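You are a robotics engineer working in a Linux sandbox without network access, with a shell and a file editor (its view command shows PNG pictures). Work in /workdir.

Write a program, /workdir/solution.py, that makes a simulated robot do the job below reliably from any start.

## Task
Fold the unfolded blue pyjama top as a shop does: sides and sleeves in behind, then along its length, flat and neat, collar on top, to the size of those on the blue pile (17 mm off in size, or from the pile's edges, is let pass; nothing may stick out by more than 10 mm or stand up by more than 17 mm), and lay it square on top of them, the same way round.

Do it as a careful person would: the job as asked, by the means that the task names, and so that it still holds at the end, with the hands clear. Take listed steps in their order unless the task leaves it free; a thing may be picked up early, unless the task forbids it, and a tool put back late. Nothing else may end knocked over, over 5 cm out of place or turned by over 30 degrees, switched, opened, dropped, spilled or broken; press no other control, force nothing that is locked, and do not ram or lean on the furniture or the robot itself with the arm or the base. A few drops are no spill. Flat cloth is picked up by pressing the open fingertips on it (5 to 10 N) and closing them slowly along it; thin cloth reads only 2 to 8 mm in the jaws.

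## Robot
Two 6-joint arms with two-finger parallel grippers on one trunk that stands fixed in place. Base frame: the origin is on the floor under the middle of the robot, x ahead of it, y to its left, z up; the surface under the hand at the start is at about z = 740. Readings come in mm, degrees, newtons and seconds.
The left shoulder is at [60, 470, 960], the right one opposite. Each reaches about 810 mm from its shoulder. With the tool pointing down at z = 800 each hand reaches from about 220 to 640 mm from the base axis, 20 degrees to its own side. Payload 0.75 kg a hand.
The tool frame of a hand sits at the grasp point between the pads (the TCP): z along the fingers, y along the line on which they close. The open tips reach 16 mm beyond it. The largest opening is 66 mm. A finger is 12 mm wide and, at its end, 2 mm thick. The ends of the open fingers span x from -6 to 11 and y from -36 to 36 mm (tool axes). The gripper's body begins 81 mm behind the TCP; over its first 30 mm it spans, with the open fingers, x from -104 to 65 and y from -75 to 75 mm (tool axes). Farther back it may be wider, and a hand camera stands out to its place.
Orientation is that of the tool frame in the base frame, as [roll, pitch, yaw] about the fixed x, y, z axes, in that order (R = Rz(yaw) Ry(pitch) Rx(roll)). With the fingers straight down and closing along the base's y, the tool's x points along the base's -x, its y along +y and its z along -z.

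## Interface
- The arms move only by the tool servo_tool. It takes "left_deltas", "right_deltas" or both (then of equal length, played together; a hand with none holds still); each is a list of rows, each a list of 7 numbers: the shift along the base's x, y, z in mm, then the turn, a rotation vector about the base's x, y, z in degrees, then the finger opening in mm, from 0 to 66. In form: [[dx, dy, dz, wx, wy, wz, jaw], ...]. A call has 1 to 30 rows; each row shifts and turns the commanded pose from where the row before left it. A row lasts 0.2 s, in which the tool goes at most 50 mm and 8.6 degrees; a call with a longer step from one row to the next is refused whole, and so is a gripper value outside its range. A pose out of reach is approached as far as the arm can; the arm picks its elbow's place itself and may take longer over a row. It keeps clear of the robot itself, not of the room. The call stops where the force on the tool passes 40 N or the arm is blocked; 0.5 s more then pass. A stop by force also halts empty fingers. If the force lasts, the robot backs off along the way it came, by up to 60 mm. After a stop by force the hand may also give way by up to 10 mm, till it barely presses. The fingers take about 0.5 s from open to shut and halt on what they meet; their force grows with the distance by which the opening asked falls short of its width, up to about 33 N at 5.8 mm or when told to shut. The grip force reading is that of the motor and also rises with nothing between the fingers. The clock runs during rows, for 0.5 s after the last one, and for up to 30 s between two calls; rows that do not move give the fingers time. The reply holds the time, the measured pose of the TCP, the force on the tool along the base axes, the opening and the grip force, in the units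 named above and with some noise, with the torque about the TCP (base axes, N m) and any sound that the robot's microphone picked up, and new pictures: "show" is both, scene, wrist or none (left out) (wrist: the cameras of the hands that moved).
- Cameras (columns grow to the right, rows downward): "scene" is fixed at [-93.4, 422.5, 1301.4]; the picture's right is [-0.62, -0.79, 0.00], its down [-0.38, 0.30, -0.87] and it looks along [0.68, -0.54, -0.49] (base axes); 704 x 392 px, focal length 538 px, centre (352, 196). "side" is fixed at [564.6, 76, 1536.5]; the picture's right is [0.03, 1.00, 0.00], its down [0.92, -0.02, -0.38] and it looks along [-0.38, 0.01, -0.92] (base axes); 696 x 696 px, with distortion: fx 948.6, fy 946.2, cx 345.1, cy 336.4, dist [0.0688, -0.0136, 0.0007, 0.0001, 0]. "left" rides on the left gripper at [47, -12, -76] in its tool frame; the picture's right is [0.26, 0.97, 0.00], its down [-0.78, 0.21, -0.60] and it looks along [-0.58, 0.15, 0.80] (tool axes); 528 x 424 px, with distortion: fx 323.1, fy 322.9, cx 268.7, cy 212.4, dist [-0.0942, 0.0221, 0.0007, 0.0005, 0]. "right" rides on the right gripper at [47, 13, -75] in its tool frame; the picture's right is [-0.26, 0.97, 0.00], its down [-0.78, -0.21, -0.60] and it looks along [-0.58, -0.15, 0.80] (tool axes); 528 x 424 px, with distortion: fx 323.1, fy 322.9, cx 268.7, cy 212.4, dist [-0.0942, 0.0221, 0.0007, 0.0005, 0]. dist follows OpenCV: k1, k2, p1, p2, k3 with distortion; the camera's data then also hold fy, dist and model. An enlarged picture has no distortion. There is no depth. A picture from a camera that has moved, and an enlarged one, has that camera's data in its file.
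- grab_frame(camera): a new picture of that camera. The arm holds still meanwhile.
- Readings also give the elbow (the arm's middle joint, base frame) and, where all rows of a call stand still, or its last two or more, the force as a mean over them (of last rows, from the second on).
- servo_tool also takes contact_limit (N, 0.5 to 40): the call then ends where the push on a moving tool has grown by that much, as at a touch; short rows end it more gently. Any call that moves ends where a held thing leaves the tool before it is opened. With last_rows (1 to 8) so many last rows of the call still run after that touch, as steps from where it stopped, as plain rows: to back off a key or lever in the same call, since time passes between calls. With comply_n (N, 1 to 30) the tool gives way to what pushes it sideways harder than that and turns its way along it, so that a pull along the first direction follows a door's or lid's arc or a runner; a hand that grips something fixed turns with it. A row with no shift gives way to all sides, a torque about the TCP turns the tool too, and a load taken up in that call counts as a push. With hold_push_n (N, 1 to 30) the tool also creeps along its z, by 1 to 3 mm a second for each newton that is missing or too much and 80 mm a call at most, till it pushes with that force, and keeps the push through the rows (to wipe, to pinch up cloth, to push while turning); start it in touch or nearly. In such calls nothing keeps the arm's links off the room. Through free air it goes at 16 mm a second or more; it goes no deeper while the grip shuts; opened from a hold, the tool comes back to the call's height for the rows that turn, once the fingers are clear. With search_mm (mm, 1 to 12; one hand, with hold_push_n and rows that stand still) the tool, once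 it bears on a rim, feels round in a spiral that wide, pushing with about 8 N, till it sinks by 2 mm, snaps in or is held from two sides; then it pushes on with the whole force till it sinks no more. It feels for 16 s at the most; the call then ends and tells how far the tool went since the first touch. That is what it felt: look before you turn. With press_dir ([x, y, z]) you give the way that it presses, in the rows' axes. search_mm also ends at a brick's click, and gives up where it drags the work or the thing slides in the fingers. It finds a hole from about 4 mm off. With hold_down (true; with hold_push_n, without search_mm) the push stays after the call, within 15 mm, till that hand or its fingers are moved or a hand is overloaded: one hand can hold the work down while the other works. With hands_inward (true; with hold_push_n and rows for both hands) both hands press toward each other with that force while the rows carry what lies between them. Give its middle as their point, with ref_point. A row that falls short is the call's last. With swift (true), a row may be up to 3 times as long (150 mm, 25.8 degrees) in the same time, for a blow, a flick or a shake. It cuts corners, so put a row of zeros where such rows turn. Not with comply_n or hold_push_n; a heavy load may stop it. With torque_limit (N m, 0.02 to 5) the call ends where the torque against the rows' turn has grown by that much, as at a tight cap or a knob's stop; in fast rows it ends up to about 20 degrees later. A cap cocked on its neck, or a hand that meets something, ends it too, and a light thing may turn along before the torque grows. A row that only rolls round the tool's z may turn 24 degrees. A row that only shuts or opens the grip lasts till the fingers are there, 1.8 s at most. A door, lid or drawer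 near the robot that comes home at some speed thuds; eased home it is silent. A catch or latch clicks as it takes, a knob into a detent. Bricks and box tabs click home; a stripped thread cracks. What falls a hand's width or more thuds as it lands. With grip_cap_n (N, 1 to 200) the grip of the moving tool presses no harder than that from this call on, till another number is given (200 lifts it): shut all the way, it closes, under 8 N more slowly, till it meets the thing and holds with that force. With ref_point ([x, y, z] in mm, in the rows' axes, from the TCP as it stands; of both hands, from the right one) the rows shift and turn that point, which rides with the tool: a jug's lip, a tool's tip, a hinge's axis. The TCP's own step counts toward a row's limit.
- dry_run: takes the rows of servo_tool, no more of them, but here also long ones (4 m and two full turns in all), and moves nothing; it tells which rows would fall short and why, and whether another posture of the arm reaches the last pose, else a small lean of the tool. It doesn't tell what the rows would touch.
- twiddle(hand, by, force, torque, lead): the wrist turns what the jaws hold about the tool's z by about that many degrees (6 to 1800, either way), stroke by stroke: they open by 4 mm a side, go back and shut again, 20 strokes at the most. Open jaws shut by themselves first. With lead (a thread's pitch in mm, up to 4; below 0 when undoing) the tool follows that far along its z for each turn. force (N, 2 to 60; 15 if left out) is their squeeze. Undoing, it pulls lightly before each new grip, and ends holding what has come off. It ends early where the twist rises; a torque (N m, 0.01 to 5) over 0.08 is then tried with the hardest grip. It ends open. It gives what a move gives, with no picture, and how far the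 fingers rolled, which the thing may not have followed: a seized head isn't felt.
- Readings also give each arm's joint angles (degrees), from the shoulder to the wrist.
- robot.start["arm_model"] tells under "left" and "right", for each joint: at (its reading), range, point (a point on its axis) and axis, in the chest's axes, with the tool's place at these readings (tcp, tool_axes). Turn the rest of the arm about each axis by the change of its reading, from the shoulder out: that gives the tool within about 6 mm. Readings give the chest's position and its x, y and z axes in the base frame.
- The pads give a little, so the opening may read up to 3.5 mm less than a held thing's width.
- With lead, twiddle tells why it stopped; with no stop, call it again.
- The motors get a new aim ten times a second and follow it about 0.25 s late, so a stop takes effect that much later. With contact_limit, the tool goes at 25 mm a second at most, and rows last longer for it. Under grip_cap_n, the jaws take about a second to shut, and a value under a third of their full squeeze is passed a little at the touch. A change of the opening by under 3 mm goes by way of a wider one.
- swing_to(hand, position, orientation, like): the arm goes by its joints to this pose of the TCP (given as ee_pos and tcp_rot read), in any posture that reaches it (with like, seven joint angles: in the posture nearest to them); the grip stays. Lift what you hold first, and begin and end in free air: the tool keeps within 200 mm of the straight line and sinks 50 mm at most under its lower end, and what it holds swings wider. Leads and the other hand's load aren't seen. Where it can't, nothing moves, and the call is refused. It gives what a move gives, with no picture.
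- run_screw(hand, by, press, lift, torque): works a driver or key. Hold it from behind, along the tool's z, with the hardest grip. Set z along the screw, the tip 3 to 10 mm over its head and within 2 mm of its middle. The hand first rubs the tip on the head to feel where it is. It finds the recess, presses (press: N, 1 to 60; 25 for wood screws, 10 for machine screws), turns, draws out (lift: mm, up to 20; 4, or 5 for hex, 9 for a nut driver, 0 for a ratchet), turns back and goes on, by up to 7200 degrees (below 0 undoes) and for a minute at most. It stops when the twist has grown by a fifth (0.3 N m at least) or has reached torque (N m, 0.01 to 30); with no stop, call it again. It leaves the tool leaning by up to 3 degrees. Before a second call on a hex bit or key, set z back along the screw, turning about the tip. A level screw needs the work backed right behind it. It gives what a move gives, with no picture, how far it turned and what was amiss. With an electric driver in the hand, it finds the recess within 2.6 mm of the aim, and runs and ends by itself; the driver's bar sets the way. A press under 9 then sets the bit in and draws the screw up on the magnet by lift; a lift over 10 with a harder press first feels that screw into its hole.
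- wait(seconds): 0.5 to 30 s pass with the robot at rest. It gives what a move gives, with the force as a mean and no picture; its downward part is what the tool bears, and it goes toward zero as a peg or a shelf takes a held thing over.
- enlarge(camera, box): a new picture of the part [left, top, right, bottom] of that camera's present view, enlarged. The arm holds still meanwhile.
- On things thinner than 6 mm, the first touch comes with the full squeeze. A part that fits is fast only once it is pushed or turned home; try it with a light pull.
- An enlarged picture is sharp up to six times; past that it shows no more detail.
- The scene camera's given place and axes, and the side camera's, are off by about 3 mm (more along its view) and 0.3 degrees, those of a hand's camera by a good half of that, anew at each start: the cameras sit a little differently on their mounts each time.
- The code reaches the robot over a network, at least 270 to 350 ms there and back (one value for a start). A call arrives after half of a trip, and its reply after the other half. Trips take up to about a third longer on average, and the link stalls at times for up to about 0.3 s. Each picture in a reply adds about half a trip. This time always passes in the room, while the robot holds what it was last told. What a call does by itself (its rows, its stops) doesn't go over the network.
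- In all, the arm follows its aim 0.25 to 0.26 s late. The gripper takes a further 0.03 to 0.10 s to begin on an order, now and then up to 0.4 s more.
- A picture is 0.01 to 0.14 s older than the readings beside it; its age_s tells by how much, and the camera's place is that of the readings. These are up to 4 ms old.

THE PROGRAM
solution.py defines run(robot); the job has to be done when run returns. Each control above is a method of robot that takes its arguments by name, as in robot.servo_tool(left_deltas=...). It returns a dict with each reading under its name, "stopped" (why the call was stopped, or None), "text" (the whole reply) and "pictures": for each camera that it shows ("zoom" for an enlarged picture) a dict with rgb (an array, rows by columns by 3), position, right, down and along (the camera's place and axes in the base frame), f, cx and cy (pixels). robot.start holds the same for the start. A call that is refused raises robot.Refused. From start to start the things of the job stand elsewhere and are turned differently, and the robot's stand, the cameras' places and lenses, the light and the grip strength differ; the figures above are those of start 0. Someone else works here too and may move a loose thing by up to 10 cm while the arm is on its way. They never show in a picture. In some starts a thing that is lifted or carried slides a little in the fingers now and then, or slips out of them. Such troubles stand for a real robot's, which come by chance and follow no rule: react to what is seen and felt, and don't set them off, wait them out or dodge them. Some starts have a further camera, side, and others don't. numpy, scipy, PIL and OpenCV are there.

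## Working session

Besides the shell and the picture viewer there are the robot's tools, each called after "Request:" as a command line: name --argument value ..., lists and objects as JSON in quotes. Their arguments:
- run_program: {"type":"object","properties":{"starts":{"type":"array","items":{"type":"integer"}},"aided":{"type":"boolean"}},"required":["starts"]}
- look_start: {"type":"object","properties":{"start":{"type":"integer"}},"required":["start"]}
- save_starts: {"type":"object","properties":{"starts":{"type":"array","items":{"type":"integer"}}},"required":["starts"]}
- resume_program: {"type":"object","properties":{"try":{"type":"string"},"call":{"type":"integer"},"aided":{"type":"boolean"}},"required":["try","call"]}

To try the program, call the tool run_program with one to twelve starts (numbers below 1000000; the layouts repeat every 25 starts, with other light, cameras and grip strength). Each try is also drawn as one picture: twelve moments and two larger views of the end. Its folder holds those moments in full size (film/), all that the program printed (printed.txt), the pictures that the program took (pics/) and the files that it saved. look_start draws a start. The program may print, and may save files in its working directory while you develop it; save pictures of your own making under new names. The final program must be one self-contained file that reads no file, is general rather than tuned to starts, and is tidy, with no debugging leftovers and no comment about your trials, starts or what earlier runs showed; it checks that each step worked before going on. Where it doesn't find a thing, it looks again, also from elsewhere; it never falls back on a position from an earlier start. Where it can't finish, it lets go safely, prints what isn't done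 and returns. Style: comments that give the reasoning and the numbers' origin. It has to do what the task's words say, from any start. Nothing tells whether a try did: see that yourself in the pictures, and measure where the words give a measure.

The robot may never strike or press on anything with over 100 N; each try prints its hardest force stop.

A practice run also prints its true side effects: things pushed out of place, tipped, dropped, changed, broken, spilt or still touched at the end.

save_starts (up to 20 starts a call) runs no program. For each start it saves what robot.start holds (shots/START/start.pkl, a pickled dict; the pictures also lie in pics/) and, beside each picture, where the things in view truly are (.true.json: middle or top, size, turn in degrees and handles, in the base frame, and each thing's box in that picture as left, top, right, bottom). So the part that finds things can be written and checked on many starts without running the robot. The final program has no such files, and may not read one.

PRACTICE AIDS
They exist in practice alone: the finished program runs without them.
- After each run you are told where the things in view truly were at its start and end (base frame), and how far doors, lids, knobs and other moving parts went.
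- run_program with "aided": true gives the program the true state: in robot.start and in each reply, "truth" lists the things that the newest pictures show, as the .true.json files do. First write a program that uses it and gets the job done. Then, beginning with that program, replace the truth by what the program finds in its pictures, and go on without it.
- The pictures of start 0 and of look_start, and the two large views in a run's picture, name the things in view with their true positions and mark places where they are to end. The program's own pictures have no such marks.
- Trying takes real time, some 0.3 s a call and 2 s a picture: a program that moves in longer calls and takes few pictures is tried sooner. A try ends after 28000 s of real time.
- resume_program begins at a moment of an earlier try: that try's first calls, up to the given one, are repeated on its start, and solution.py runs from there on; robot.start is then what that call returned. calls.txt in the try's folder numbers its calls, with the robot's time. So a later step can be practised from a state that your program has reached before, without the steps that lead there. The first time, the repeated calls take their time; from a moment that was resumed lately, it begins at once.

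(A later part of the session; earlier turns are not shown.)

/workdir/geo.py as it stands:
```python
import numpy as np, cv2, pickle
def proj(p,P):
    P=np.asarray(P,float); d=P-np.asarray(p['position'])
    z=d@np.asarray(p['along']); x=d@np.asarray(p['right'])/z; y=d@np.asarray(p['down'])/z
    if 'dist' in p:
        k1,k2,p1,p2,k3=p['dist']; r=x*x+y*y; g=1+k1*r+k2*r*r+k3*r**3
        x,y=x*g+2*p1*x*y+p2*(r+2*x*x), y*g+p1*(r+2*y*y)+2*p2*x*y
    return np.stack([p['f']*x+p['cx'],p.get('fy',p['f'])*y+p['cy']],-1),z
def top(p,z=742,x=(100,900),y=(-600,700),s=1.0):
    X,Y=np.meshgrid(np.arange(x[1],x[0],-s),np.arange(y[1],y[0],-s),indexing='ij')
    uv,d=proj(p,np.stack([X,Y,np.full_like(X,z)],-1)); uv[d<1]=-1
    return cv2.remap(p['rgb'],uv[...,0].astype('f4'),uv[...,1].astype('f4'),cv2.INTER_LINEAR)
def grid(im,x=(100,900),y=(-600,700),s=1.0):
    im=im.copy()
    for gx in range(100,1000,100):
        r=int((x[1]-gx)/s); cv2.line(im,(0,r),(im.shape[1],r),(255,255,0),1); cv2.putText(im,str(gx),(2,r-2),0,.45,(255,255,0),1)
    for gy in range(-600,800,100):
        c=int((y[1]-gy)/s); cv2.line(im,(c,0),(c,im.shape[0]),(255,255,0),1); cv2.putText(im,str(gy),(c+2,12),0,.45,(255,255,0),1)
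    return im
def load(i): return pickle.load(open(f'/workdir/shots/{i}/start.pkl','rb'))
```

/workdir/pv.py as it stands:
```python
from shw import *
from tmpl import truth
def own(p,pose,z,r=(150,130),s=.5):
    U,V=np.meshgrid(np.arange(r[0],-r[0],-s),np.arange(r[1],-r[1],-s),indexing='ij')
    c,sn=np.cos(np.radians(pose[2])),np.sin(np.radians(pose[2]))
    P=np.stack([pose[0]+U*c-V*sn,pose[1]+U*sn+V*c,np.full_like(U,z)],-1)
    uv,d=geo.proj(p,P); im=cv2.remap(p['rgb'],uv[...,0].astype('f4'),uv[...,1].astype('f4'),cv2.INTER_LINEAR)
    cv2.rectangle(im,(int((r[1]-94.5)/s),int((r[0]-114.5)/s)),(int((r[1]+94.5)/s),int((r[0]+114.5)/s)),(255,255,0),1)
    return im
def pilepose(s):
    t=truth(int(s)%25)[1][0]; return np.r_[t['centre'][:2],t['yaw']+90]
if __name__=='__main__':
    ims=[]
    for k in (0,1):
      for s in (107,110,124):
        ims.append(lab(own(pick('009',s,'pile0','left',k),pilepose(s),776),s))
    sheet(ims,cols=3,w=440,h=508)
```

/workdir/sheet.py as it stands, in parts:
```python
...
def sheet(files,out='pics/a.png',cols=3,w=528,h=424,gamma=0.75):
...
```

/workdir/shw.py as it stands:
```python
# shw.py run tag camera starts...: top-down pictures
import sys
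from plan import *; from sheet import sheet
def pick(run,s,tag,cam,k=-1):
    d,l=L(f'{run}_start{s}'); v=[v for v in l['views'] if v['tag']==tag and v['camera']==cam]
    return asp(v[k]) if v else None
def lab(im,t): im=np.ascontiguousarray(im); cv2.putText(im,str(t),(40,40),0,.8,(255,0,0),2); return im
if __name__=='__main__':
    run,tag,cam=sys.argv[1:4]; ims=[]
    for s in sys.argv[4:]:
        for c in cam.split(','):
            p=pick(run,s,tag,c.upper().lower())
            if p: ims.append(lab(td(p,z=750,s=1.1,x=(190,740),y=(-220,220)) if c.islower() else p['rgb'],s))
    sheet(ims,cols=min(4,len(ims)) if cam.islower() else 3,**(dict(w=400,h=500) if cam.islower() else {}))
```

```bash
cd /workdir; python3 - <<'E'
import pickle,numpy as np
l=pickle.load(open('runs/011_start123/log.pkl','rb'))
seen=set()
for n,tag,t in l['truths']:
    if tag in('survey0','survey1','survey2','pile1') and (tag,t['name'],tuple(t['centre'])) not in seen and ('pyj' in t['name']):
        seen.add((tag,t['name'],tuple(t['centre']))); print(n,tag,t)
E
ls runs/011_start123; cat plan.py
```

```text
7 survey0 {'name': 'unfolded blue pyjama top', 'centre': [457.0, -55.0, 742.0], 'corners': [[353.0, -311.0, 742.0], [690.0, -211.0, 742.0], [675.0, 121.0, 742.0], [338.0, 193.0, 742.0]], 'top_z': 748.0, 'own_corners': [[675.0, 121.0, 742.0], [690.0, -211.0, 742.0], [353.0, -311.0, 742.0], [338.0, 193.0, 742.0]], 'lies_open': 1.0, 'neck': [256.0, -61.0, 742.0]}
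7 survey0 {'name': 'folded blue pyjama top', 'centre': [355.0, 349.0, 771.0], 'size': [189.0, 229.0, 21.0], 'yaw': -87.0, 'tilt': 0, 'foot_top_z': [761.0, 782.0]}
7 survey0 {'name': 'folded blue pyjama top', 'centre': [354.0, 354.0, 750.0], 'size': [189.0, 229.0, 21.0], 'yaw': -90.0, 'tilt': 0, 'foot_top_z': [738.0, 762.0]}
21 survey1 {'name': 'unfolded blue pyjama top', 'centre': [455.0, -54.0, 747.0], 'corners': [[267.0, -152.0, 747.0], [686.0, -141.0, 745.0], [678.0, 53.0, 753.0], [264.0, 30.0, 744.0]], 'top_z': 767.0, 'own_corners': [[677.0, 40.0, 747.0], [681.0, -131.0, 747.0], [334.0, -20.0, 759.0], [332.0, -101.0, 752.0]], 'lies_open': 0.55, 'neck': [258.0, -61.0, 742.0]}
21 survey1 {'name': 'folded blue pyjama top', 'centre': [355.0, 349.0, 771.0], 'size': [189.0, 229.0, 21.0], 'yaw': -87.0, 'tilt': 0, 'foot_top_z': [761.0, 782.0]}
21 survey1 {'name': 'folded blue pyjama top', 'centre': [354.0, 354.0, 750.0], 'size': [189.0, 229.0, 21.0], 'yaw': -90.0, 'tilt': 0, 'foot_top_z': [738.0, 762.0]}
33 survey2 {'name': 'unfolded blue pyjama top', 'centre': [455.0, -51.0, 753.0], 'corners': [[361.0, -145.0, 754.0], [588.0, -149.0, 745.0], [589.0, 45.0, 753.0], [371.0, 44.0, 764.0]], 'top_z': 780.0, 'own_corners': [[586.0, 30.0, 747.0], [583.0, -139.0, 747.0], [459.0, -7.0, 756.0], [420.0, -78.0, 757.0]], 'lies_open': 0.31, 'neck': [542.0, -57.0, 746.0]}
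33 survey2 {'name': 'folded blue pyjama top', 'centre': [355.0, 349.0, 771.0], 'size': [189.0, 229.0, 21.0], 'yaw': -87.0, 'tilt': 0, 'foot_top_z': [761.0, 782.0]}
33 survey2 {'name': 'folded blue pyjama top', 'centre': [354.0, 354.0, 750.0], 'size': [189.0, 229.0, 21.0], 'yaw': -90.0, 'tilt': 0, 'foot_top_z': [738.0, 762.0]}
44 pile1 {'name': 'unfolded blue pyjama top', 'centre': [360.0, 351.0, 796.0], 'corners': [[280.0, 248.0, 796.0], [503.0, 282.0, 767.0], [448.0, 452.0, 792.0], [271.0, 438.0, 798.0]], 'top_z': 836.0, 'own_corners': [[460.0, 419.0, 777.0], [487.0, 300.0, 758.0], [367.0, 385.0, 793.0], [354.0, 322.0, 787.0]], 'lies_open': 0.28, 'neck': [442.0, 366.0, 805.0]}
44 pile1 {'name': 'folded blue pyjama top', 'centre': [355.0, 349.0, 771.0], 'size': [189.0, 229.0, 21.0], 'yaw': -87.0, 'tilt': 0, 'foot_top_z': [761.0, 782.0]}
44 pile1 {'name': 'folded blue pyjama top', 'centre': [354.0, 354.0, 750.0], 'size': [189.0, 229.0, 21.0], 'yaw': -90.0, 'tilt': 0, 'foot_top_z': [738.0, 762.0]}
calls.txt
film
film.png
log.pkl
log.txt
pics
printed.txt
solution.py
# top-down pictures from a run's log.pkl
import sys,pickle,glob,json,numpy as np,cv2
import geo
def L(run): 
    d=glob.glob(f'/workdir/runs/{run}')[0]; return d,pickle.load(open(d+'/log.pkl','rb'))
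def asp(v): return dict(rgb=v['rgb'],position=v['origin'],right=v['axes'][:,0],down=v['axes'][:,1],along=v['axes'][:,2],f=v['lens'][0,0],fy=v['lens'][1,1],cx=v['lens'][0,2],cy=v['lens'][1,2],dist=v['dist'])
def frompng(f):
    p=json.load(open(f[:-4]+'.json')); p['rgb']=cv2.imread(f)[:,:,::-1].copy(); return p
def td(p,z=748,x=(160,760),y=(-300,300),s=1.0): return geo.grid(geo.top(p,z,x,y,s),x,y,s)
```

```bash
cd /workdir; rm -f pics/a.png; python3 - <<'E'
from pv import *
ims=[]
for s in (107,118,110,114,120,102,123,101):
    ims.append(lab(own(pick('011',s,'pile1','left',0),pilepose(s),795,r=(170,150)),s))
sheet(ims,cols=4,w=400,h=453)
E
```

```text
(no output)
```

View /workdir/pics/a.png

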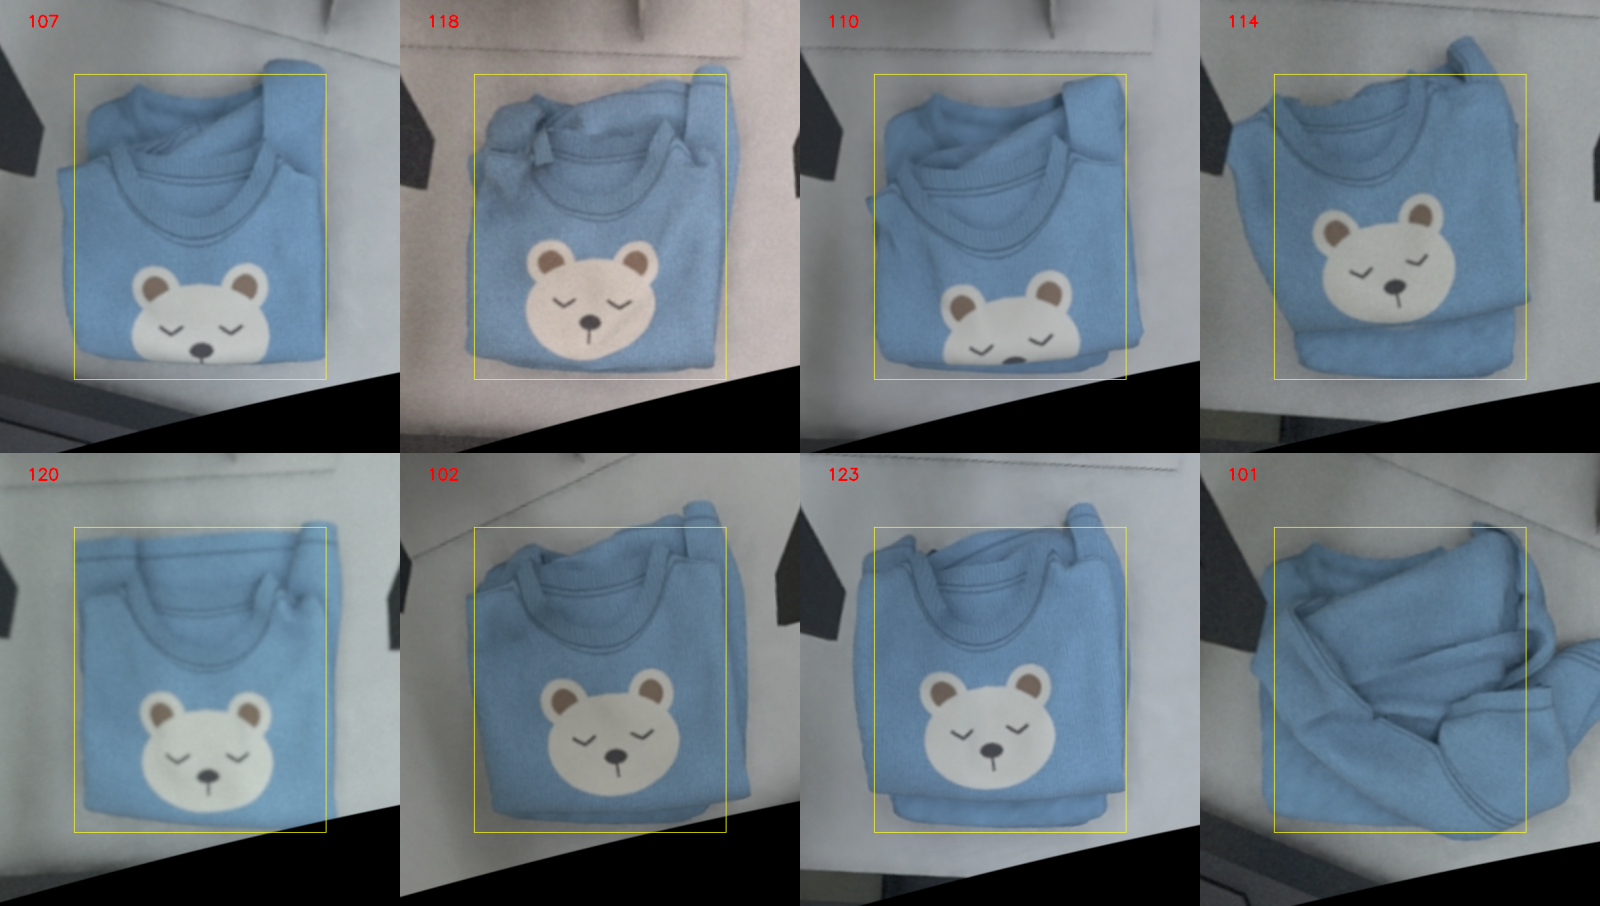

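```bash
cd /workdir; rm -f pics/a.png; python3 - <<'E'
from pv import *
ims=[]
for tag,cam in (('hang','scene'),('hang','left'),('lay3','left')):
  for s in (120,102,123,118):
    p=pick('011',s,tag,cam); im=p['rgb']
    ims.append(lab(im,f'{s} {tag}'))
sheet(ims,cols=4,w=420,h=330)
E
for s in 120 102 123 118; do grep -A1 -E "hang|bring|lay3|open3|pile1" runs/011_start$s/log.txt | cut -c1-170 | grep -v '^--'; echo; done
```

```text
#39 91.2s rt1321 carry hang | l [471.   40.2 823.6] e=[ -2.9   0.6 -11.4] F=[-0.3  0.5 -1.6] gap=6.2
   truth [[572, 65, 782], [573, -87, 747], [466, 5, 785], [439, -18, 747]] neck [530.0, -10.0, 753.0] top 836.0 open 0.26
#40 94.3s rt1407 carry bring | l [327.7 308.  879.7] e=[ 0.3  0.2 19.7] F=[ 2.8 -0.7 -1.6] gap=6.2
   truth [[415, 341, 814], [436, 228, 747], [320, 280, 829], [301, 279, 778]] neck [386.0, 287.0, 795.0] top 890.0 open 0.2
#41 96.9s rt1477 carry lay3 | l [329.  454.7 816. ] e=[-6.   1.4  9.9] F=[1.5 0.6 1.7] gap=6.2
   truth [[432, 424, 788], [432, 286, 782], [320, 401, 802], [297, 360, 786]] neck [390.0, 373.0, 787.0] top 827.0 open 0.29
#42 99.0s rt1527 carry open3 | l [331.2 474.  815.9] e=[-4.8  0.7  9.8] F=[-3.2 -1.5  0.2] gap=49.6
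   truth [[433, 425, 789], [432, 286, 781], [320, 398, 798], [297, 360, 786]] neck [391.0, 371.0, 787.0] top 824.0 open 0.3
#44 103.0s rt1534 pile_views pile1 | l [ 334.8  344.8 1116.2] e=[ 19.9 -13.7  -3.8] F=[-3.6  1.1 -2.5] gap=65.5
#45 105.3s rt1538 pile_views pile1 | l [270.2 371.5 936.9] e=[-5.3  0.8  6.9] F=[ 3.  -1.6  1.5] gap=65.5

#39 86.0s rt1129 carry hang | l [479.   54.5 822.1] e=[ -2.4   1.  -11.9] F=[-0.4 -0.1 -2. ] gap=6.6
   truth [[557, 70, 775], [577, -77, 746], [446, 31, 805], [439, -1, 749]] neck [531.0, 6.0, 766.0] top 845.0 open 0.26
#40 89.4s rt1234 carry bring | l [317.6 336.3 884.1] e=[ 1.6  0.1 25.2] F=[-0.1 -0.2 -3.7] gap=6.6
   truth [[387, 336, 815], [406, 235, 747], [284, 328, 856], [286, 321, 789]] neck [365.0, 296.0, 818.0] top 906.0 open 0.2
#41 91.8s rt1313 carry lay3 | l [372.4 460.7 847. ] e=[-2.5 -1.8  6. ] F=[-3.2 -2.   0.4] gap=6.6
   truth [[433, 407, 788], [420, 288, 772], [334, 441, 835], [315, 401, 791]] neck [406.0, 382.0, 811.0] top 870.0 open 0.27
#42 93.6s rt1361 carry open3 | l [375.6 466.2 847. ] e=[-1.4 -0.9  6.1] F=[-2.4 -1.3  0.1] gap=50.4
   truth [[432, 404, 784], [419, 288, 769], [347, 446, 805], [317, 401, 786]] neck [409.0, 376.0, 796.0] top 832.0 open 0.28
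#44 97.5s rt1371 pile_views pile1 | l [ 336.6  380.6 1121.9] e=[ 22.1 -11.5   1.9] F=[-3.9  1.8 -2.1] gap=65.4
#45 99.7s rt1376 pile_views pile1 | l [270.4 418.4 941.6] e=[-12.    0.3  11.6] F=[ 3.7 -0.8  0.6] gap=65.4

#39 88.6s rt1259 carry hang | l [483.8   8.8 833.8] e=[ -2.    1.  -15.1] F=[-0.3 -0.5 -2.3] gap=7.3
   truth [[565, 24, 775], [587, -113, 747], [463, -10, 809], [428, -56, 756]] neck [547.0, -45.0, 781.0] top 853.0 open 0.25
#40 91.6s rt1344 carry bring | l [385.2 279.7 917.1] e=[11.5 -0.2 28.2] F=[ 3.6 -0.5 -1.1] gap=7.3
   truth [[443, 307, 849], [497, 288, 752], [373, 254, 875], [359, 242, 802]] neck [451.0, 271.0, 851.0] top 938.0 open 0.16
#41 94.0s rt1405 carry lay3 | l [370.5 408.9 876.1] e=[ 3.2  7.2 15.2] F=[ 0.8 -0.2  1.1] gap=7.3
   truth [[439, 414, 809], [488, 301, 761], [364, 366, 841], [354, 322, 792]] neck [438.0, 362.0, 827.0] top 897.0 open 0.25
#42 95.8s rt1451 carry open3 | l [370.7 413.  874.9] e=[ 3.7  6.2 14. ] F=[ 2.2 -0.2  0.3] gap=50.0
   truth [[460, 419, 777], [487, 300, 758], [367, 385, 793], [354, 322, 787]] neck [442.0, 366.0, 805.0] top 836.0 open 0.28
#44 99.4s rt1473 pile_views pile1 | l [ 363.4  309.8 1116.8] e=[ 17.3 -18.7  -3.2] F=[-4.4  1.5 -3.7] gap=65.9
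#45 101.6s rt1478 pile_views pile1 | l [294.7 339.6 939. ] e=[-10.9   3.2   9. ] F=[ 3.7 -1.8  0.1] gap=65.9

#39 93.1s rt1343 carry hang | l [478.6  33.8 835.6] e=[ -1.9  -1.3 -13. ] F=[ 0.1  0.2 -2. ] gap=6.1
   truth [[555, 50, 763], [590, -84, 746], [453, 13, 822], [420, -32, 746]] neck [537.0, -20.0, 780.0] top 852.0 open 0.24
#40 96.2s rt1411 carry bring | l [356.2 298.4 908.4] e=[ 4.8 -0.8 19.8] F=[ 3.3 -1.8 -1. ] gap=6.1
   truth [[412, 333, 824], [474, 269, 747], [334, 276, 882], [310, 277, 789]] neck [416.0, 273.0, 839.0] top 922.0 open 0.17
#41 98.7s rt1476 carry lay3 | l [346.3 429.9 871.2] e=[-0.6  0.4 10.6] F=[ 0.3 -0.1  1. ] gap=6.1
   truth [[421, 415, 791], [463, 296, 775], [328, 396, 856], [304, 343, 788]] neck [410.0, 368.0, 828.0] top 888.0 open 0.25
#42 100.6s rt1513 carry open3 | l [346.2 435.  870.3] e=[-0.5  0.5  9.7] F=[-0.6 -0.6  0.5] gap=49.8
   truth [[427, 415, 783], [463, 296, 775], [338, 419, 802], [304, 342, 786]] neck [410.0, 369.0, 802.0] top 840.0 open 0.27
#44 104.8s rt1526 pile_views pile1 | l [ 349.2  338.6 1118.5] e=[ 14.5 -10.   -1.5] F=[-3.5  1.3 -2.9] gap=65.7
#45 107.1s rt1531 pile_views pile1 | l [285.9 359.9 936.8] e=[-8.5  2.6  6.8] F=[ 3.8 -1.9  0.7] gap=65.7
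```

View /workdir/pics/a.png

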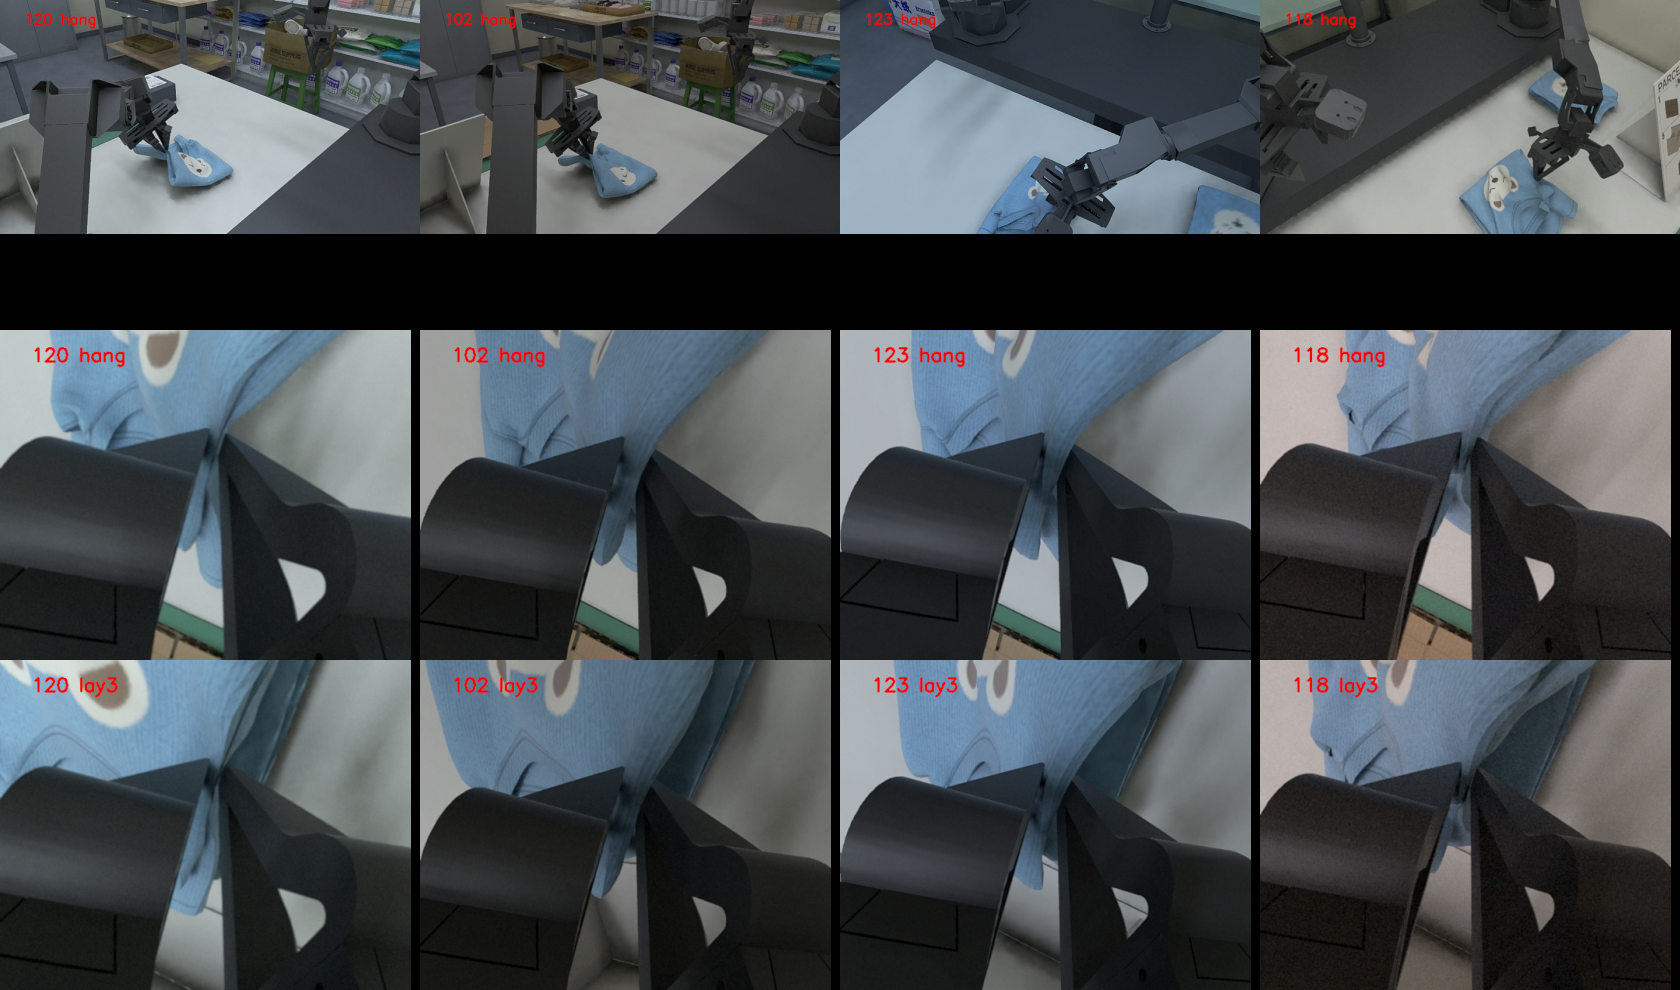

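```bash
cd /workdir; which gcc cc g++ clang tcc rustc 2>/dev/null; cat > pk.py <<'E'
import pickle,numpy as np,glob,sys
for d in sorted(sum([glob.glob(f'runs/{r}_start*') for r in sys.argv[1:]],[])):
    try: l=pickle.load(open(d+'/log.pkl','rb'))
    except Exception: continue
    T={}
    for n,tag,t in l['truths']:
        if t.get('name','').startswith('unf') and 'own_corners' in t: T[tag]=t
    if 'survey2' not in T: continue
    t=T['survey2']; oc=np.array(t['own_corners']); h=oc[:2,:2].mean(0); v=oc[0,:2]-oc[1,:2]; v/=np.linalg.norm(v); u=np.array([v[1],-v[0]])
    c=np.array(t['corners'])[:,:2]-h; cu=np.sort(c@u); cv=np.sort(c@v); nk=(np.array(t['neck'][:2])-h)
    r=T.get('raise'); 
    print(d[5:],'lower %.0f'%-cu[:2].mean(),'neck-hem %.0f,%.0f z%.0f'%(nk@u,nk@v,t['neck'][2]),'W',cv.round(),'top',t['top_z'],'hem',h.round(),'moved %.0f'%(h[0]-np.array(r['own_corners'])[:2,0].mean()) if r else '')
E
python3 pk.py 007 008 009 010 011; sed -n '/^def half/,/^def pile_views/p' dev/e6.py; sed -n '/^BASE/,/^def main/p' dev/e6.py
```

```text
def half(rig,strip,v):
    T=rig.eyes.table; bite=v['hbite']; w=min(66,bite+20)
    def hand(a,yaw,pitch=0): return turn(pitch*heading(yaw-90))@tool(yaw+a.side*(90-1.1*pitch),v["hlean"],yaw-a.side*90)
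    g={}; own={}
    if v['one']:
        own[rig.left]=P(-434+bite,0,T)
    else:
        for a,hw in ((rig.left,strip[5]),(rig.right,strip[8])): own[a]=P(shoulder_line(hw)+bite,a.side*(hw-v['hin']),T)
    arms=list(own)
    for a in arms: g[a]=(place_points(own[a],strip),heading(strip[2]+180),hand(a,strip[2]))
    # the strip's frame is anchored at the collar end
    SPY.tag='hover2'; rig.move({a:[(p+c*w/2+UP*h,R,w) for h in (110,55)] for a,(p,c,R) in g.items()},show='wrist',rest=1)
    held=pinch(rig,g,w,top=14,force=7)
    if len(held)<len(arms): raise Trouble('pinch 2 failed')
    def at(a,pose,u,z,pitch=0): return (place_points([u,own[a][1],T+z],pose),hand(a,pose[2],pitch),0)
    u0=np.mean([o[0] for o in own.values()]); H=v['H']; pt=v['pitch']
    SPY.tag='raise'; V=rig.move({a:[at(a,strip,u0,35),at(a,strip,u0-v['back']*.5,H*.8,pt),at(a,strip,u0-v['back'],H,pt)] for a in arms},pace=35,show='both',rest=1)
    rig.grab('side')
    use=np.zeros(15,bool); use[[0,1,12,13,14]]=True
    def hem_outline(n): return strip_outline(np.r_[n,strip[3:]])
    guess=strip[:3]-np.r_[(v['back']+.55*H)*heading(strip[2])[:2],0]
    hem,sd,m=rig.eyes.fit(V,hem_outline,guess,[40,8,3],gates=(60,60,40,20,12,8,5,4),use=use); SPY.say('hem',hem,guess,sd,len(m),np.bincount(m[:,2].astype(int)))
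    ue=-(451+u0)-8-v['d']; ur=own_points(np.mean([a.aim[0] for a in arms],axis=0),hem)[0]
    ap=-u0+26-240+v['dap']
    knots=np.array([(ur,H),(-240,ap),((ue-240)/2+20,45+(ap-45)*.76),(ue-4,45)])
    arc=np.r_[0,np.cumsum(np.linalg.norm(np.diff(knots,axis=0),axis=1))]; n=v['n']
    from scipy.interpolate import CubicSpline
    sp=CubicSpline(arc/arc[-1],knots)
    SPY.tag='flip'; rig.move({a:[at(a,hem,*sp(s),pt*(1-s)) for s in np.arange(1,n+1)/n] for a in arms},pace=150,show='both',free=False)
    SPY.tag='lay'; rig.move({a:[at(a,hem,ue,22)] for a in arms},pace=15,show='wrist',rest=1)
    d=heading(hem[2]); o=bite+15
    SPY.tag='open2'; rig.move({a:[(a.aim[0]+d*o*.4,a.aim[1],min(o,66))] for a in arms},pace=8,rest=1,show='wrist')
    SPY.tag='up2'; rig.move({a:[(a.aim[0]+d*5+UP*60,a.aim[1],a.jaw)] for a in arms},pace=25)
    return hem
def pile_views(rig,pile,tag):
BASE=dict(bite=26,slide=1.0,lead=0,hem=690,pu=-170,pv=125,pf=4,vc=94,du=-20,bulge=5,peak=.6,hbite=25,hin=15,hlean=22,one=False,H=150,back=60,pitch=20,dap=0,n=3,d=8,
  cbite=35,clean=20,cu=-14,cH=160,cH1=120,over=0,cpace=25)
VAR={107:dict(),
 118:dict(n=4,clean=35,cbite=28),
 124:dict(H=120,back=80,clean=45,cbite=25),
 101:dict(H=180,back=40,cH=180,cbite=28),
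 110:dict(H=120,back=80,n=4,peak=.85,cH=140,clean=35),
 114:dict(n=6,peak=.85,clean=45,cbite=32,cH=180),
 100:dict(dap=-30,bulge=0,peak=.45,cH=180,clean=35),
 120:dict(one=True,hbite=58,H=130,back=75,n=4,cbite=24),
 102:dict(one=True,hbite=58,H=130,back=75,n=7,du=-26,vc=96,clean=35,cbite=22),
 123:dict(dap=-30,H=120,back=80,peak=.45,cu=-22,cH=195,cpace=45),
}
def main(robot):Traceback (most recent call last):
  File "/workdir/pk.py", line 6, in <module>
    for n,tag,t in l['truths']:
                   ~^^^^^^^^^^
KeyError: 'truths'
```

```bash
cd /workdir; sed -i "s/in l\['truths'\]/in l.get('truths',[])/; s/for n,tag,t in l.get/for n,tag,t in l.get/" pk.py; python3 pk.py 008 009 010 011
```

```text
010_start100 lower 207 neck-hem -23,-5 z748 W [-96. -89.  92.  94.] top 776.0 hem [557. -10.] moved 4
010_start101 lower 206 neck-hem -19,-5 z749 W [-96. -86.  89.  92.] top 781.0 hem [540. -16.] moved -7
010_start102 lower 211 neck-hem -86,9 z748 W [-94. -93.  87.  95.] top 804.0 hem [565. -16.] moved 0
010_start107 lower 201 neck-hem -9,-8 z746 W [-104.  -88.   85.   90.] top 782.0 hem [543.  -6.] moved -0
010_start110 lower 204 neck-hem -8,-20 z746 W [-99. -89.  90.  91.] top 779.0 hem [554. -30.] moved 0
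010_start118 lower 200 neck-hem -55,-9 z768 W [-90. -86.  89.  98.] top 788.0 hem [540. -34.] moved -5
010_start120 lower 221 neck-hem -117,-7 z750 W [-98. -96.  85. 102.] top 813.0 hem [575. -21.] moved 0
010_start123 lower 209 neck-hem -24,9 z746 W [-103.  -94.   86.   93.] top 779.0 hem [558. -72.] moved 3
010_start124 lower 206 neck-hem -41,-47 z751 W [-117. -104.   84.  113.] top 784.0 hem [555. -15.] moved -4
011_start101 lower 236 neck-hem -140,-33 z762 W [-101.  -94.   91.   97.] top 811.0 hem [574. -22.] moved -4
011_start102 lower 217 neck-hem -53,16 z746 W [-92. -88. 101. 101.] top 785.0 hem [574. -19.] moved 10
011_start107 lower 240 neck-hem -96,-10 z746 W [-91. -88.  95.  99.] top 781.0 hem [564.  -6.] moved 0
011_start110 lower 248 neck-hem -110,-1 z746 W [-104.  -95.   84.   97.] top 780.0 hem [576. -20.] moved 8
011_start114 lower 220 neck-hem -59,-4 z746 W [-90. -90.  88.  89.] top 783.0 hem [613. -59.] moved 22
011_start118 lower 219 neck-hem -57,5 z746 W [-90. -90.  98.  98.] top 777.0 hem [590. -34.] moved 18
011_start120 lower 218 neck-hem -76,-8 z780 W [-100.  -92.   89.   96.] top 798.0 hem [577. -30.] moved 17
011_start123 lower 219 neck-hem -42,-3 z746 W [-94. -94.  95. 100.] top 780.0 hem [584. -54.] moved 17
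```

```bash
cd /workdir; sed -n '/^def pinch/,/^def slide/p' dev/e6.py; rm -f pics/a.png; python3 - <<'E'
from pv import *
ims=[]
for s,cam,k in ((124,'right',0),(120,'right',0),(100,'left',1),(101,'left',1),(123,'left',1),(123,'right',1)):
  for tag in ('press','close'):
    p=pick('011',s,tag,cam,k); im=p['rgb'][60:360,90:460]
    ims.append(lab(im,f'{s} {cam} {tag}'))
sheet(ims,cols=4,w=420,h=340)
E
for s in 100 101; do grep -E "hover2|pinch" runs/011_start$s/log.txt | sed -n 4,7p| cut -c1-200; done
```

```text
def pinch(rig,grips,w,top=0,force=6,slide=1.0,lead=0):
    """grips: arm -> (inner finger point, outward, axes)"""
    T=rig.eyes.table
    at={a:np.r_[p[:2]+c[:2]*(w/2+1),T] for a,(p,c,R) in grips.items()}
    SPY.tag='down'; rig.move({a:[(at[a]+UP*(9+top),g[2],w)] for a,g in grips.items()},pace=15,rest=1,free=top==0)
    paths={}
    for a,g in grips.items():
        e=at[a]-a.pose()[0]; e[2]=0; paths[a]=[(a.aim[0]+e*.8,g[2],w)]*(7+int(top/3))
    SPY.tag='press'; rig.press(paths,force,show='wrist')
    k=4
    SPY.tag='close'; rig.press({a:[(a.aim[0]-g[1]*slide*w/2*min(1,(i+lead)/k),a.aim[1],w*(1-i/k)) for i in range(1-lead,k+1)] for a,g in grips.items()},force,show='wrist')
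    return [a for a in grips if a.gap>.6]
def slide(rig,pose,v):
#23 55.3s rt757 half hover2 | l [264.   87.1 799.7] e=[-2.3 11.4  6.5] F=[ 1.  -0.6  1.5] gap=41.0 | r [263.7 -78.6 800.3] e=[-4.  -7.4  7. ] F=[0.8 0.9 0.9] gap=41.0
#24 57.4s rt761 pinch down | l [267.1  85.4 762.5] e=[0.9 9.7 3.3] F=[-0.6  0.8  1.9] gap=41.0 | r [267.3 -76.1 764.5] e=[-0.4 -4.8  5.3] F=[ 0.  -1.3  2. ] gap=41.0
#25 60.2s rt815 pinch press | l [266.9  81.5 747.2] e=[  0.7   5.8 -12. ] F=[-1.6  3.3  0.2] gap=41.0 | r [267.1 -76.4 744.6] e=[ -0.6  -5.2 -14.6] F=[ -3.9 -10.9  15.1] gap=41.5
#26 62.3s rt877 pinch close | l [285.7  69.9 745.7] e=[ 18.8 -11.5  -1.5] F=[-4.   4.4  9.5] gap=0.0 | r [286.1 -65.  742.9] e=[19.  11.5 -1.6] F=[-4.1 -4.1 10.5] gap=2.8
#23 51.4s rt581 half hover2 | l [260.3  64.5 797.3] e=[-4.6  8.8  2.4] F=[0.2 0.4 1.6] gap=40.6 | r [ 268.  -106.6  796.7] e=[-4.8 -6.9  1.8] F=[0.4 0.4 2.1] gap=40.8
#24 53.4s rt584 pinch down | l [265.9  59.9 764.2] e=[1.  4.2 3.4] F=[ 0.5 -1.2  1.2] gap=40.6 | r [ 272.8 -102.2  763.7] e=[ 0.  -2.5  2.9] F=[0.4 0.6 1.6] gap=40.8
#25 56.2s rt618 pinch press | l [265.5  62.3 743.3] e=[  0.6   6.5 -17.5] F=[-3.3  8.4  9.7] gap=41.0 | r [ 272.1 -103.4  744.5] e=[ -0.7  -3.7 -16.2] F=[-3.7 -7.5 14.8] gap=41.4
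#26 58.3s rt655 pinch close | l [281.5  52.3 741.3] e=[16.  -9.9 -2. ] F=[-3.7  3.2  8.7] gap=1.2 | r [290.7 -93.7 744.1] e=[18.6  9.7 -0.4] F=[-3.1 -3.1  8.1] gap=3.6
```

View /workdir/pics/a.png

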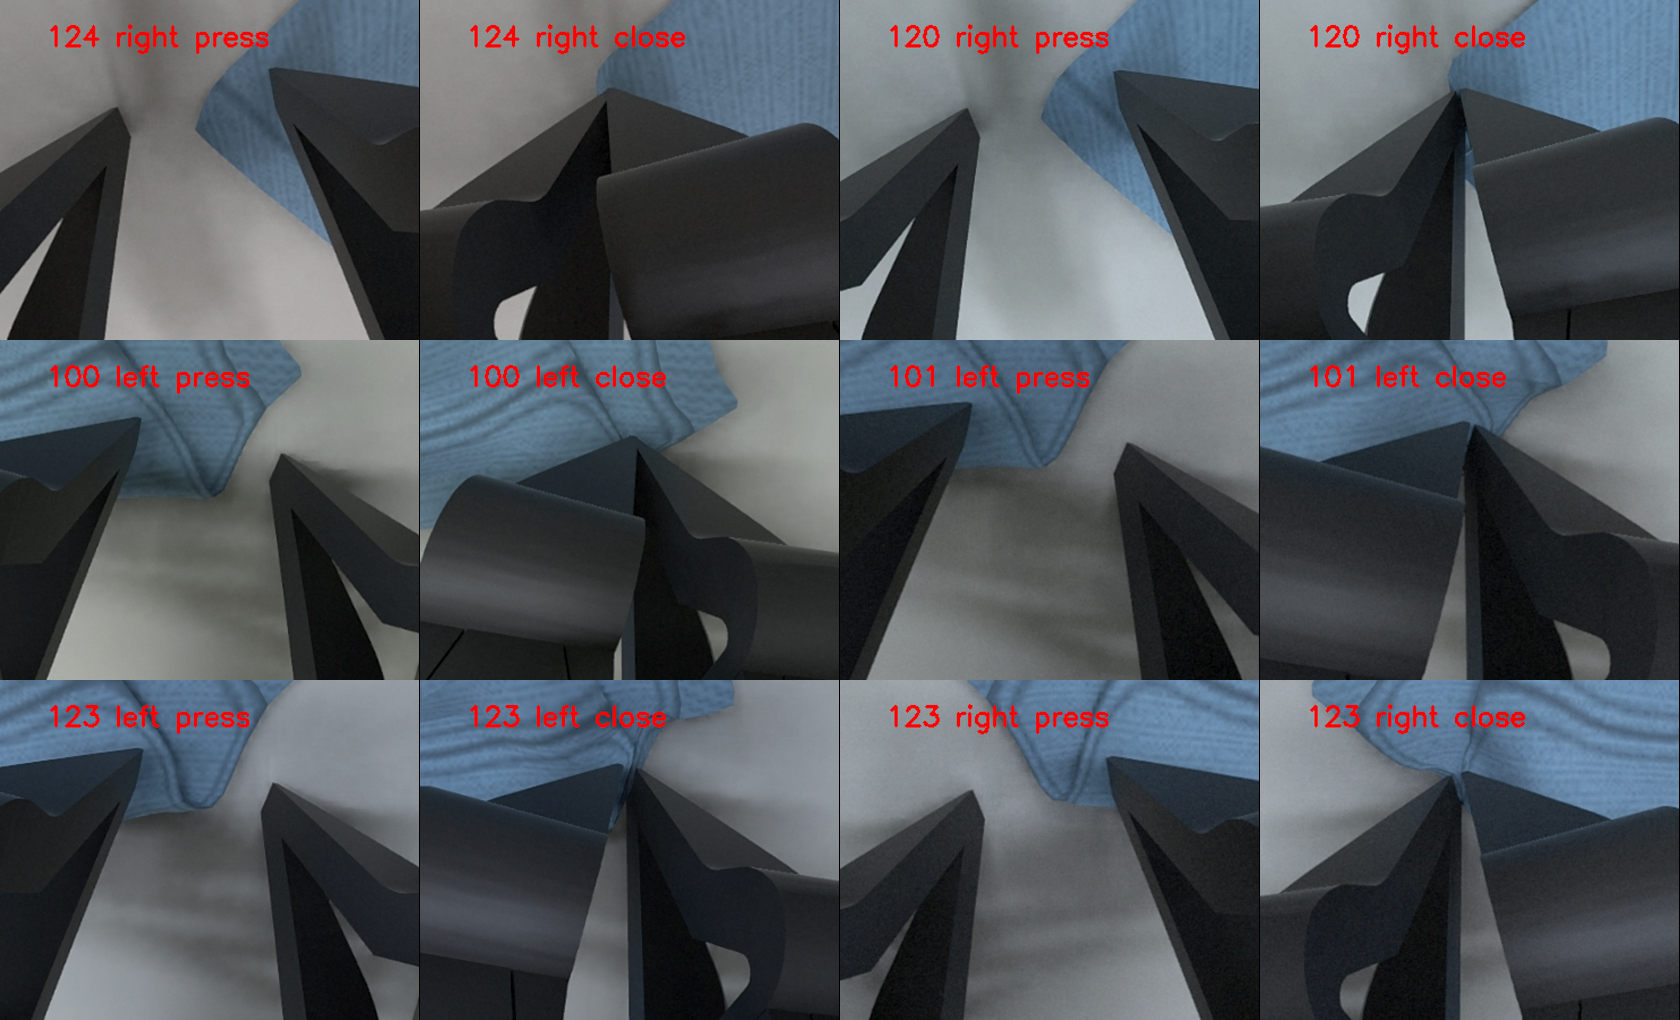

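```bash
cd /workdir; rm -f pics/a.png; python3 - <<'E'
from pv import *
import glob
S=[];ims=[]
for d in sorted(glob.glob('runs/009_start*')):
    s=int(d.split('start')[1]); p=pick('009',s,'pile0','left',0)
    if p is None: continue
    im=own(p,pilepose(s),774,r=(150,130),s=.4); S.append(im); 
    if len(ims)<2: ims.append(p['rgb'])
m=np.median(np.array(S),0).astype(np.uint8).copy()
for g in range(-140,141,20): 
    cv2.line(m,(0,int((150-g)/.4)),(650,int((150-g)/.4)),(255,255,0) if g%100==0 else (120,120,60),1); cv2.putText(m,str(g),(2,int((150-g)/.4)-2),0,.4,(255,0,0),1)
for g in range(-120,121,20): 
    cv2.line(m,(int((130-g)/.4),0),(int((130-g)/.4),750),(255,255,0) if g%100==0 else (120,120,60),1); cv2.putText(m,str(g),(int((130-g)/.4)+2,12),0,.4,(255,0,0),1)
print(len(S))
sheet([m,S[0],np.vstack(ims)],cols=3,w=600,h=750)
E
```

```text
10
```

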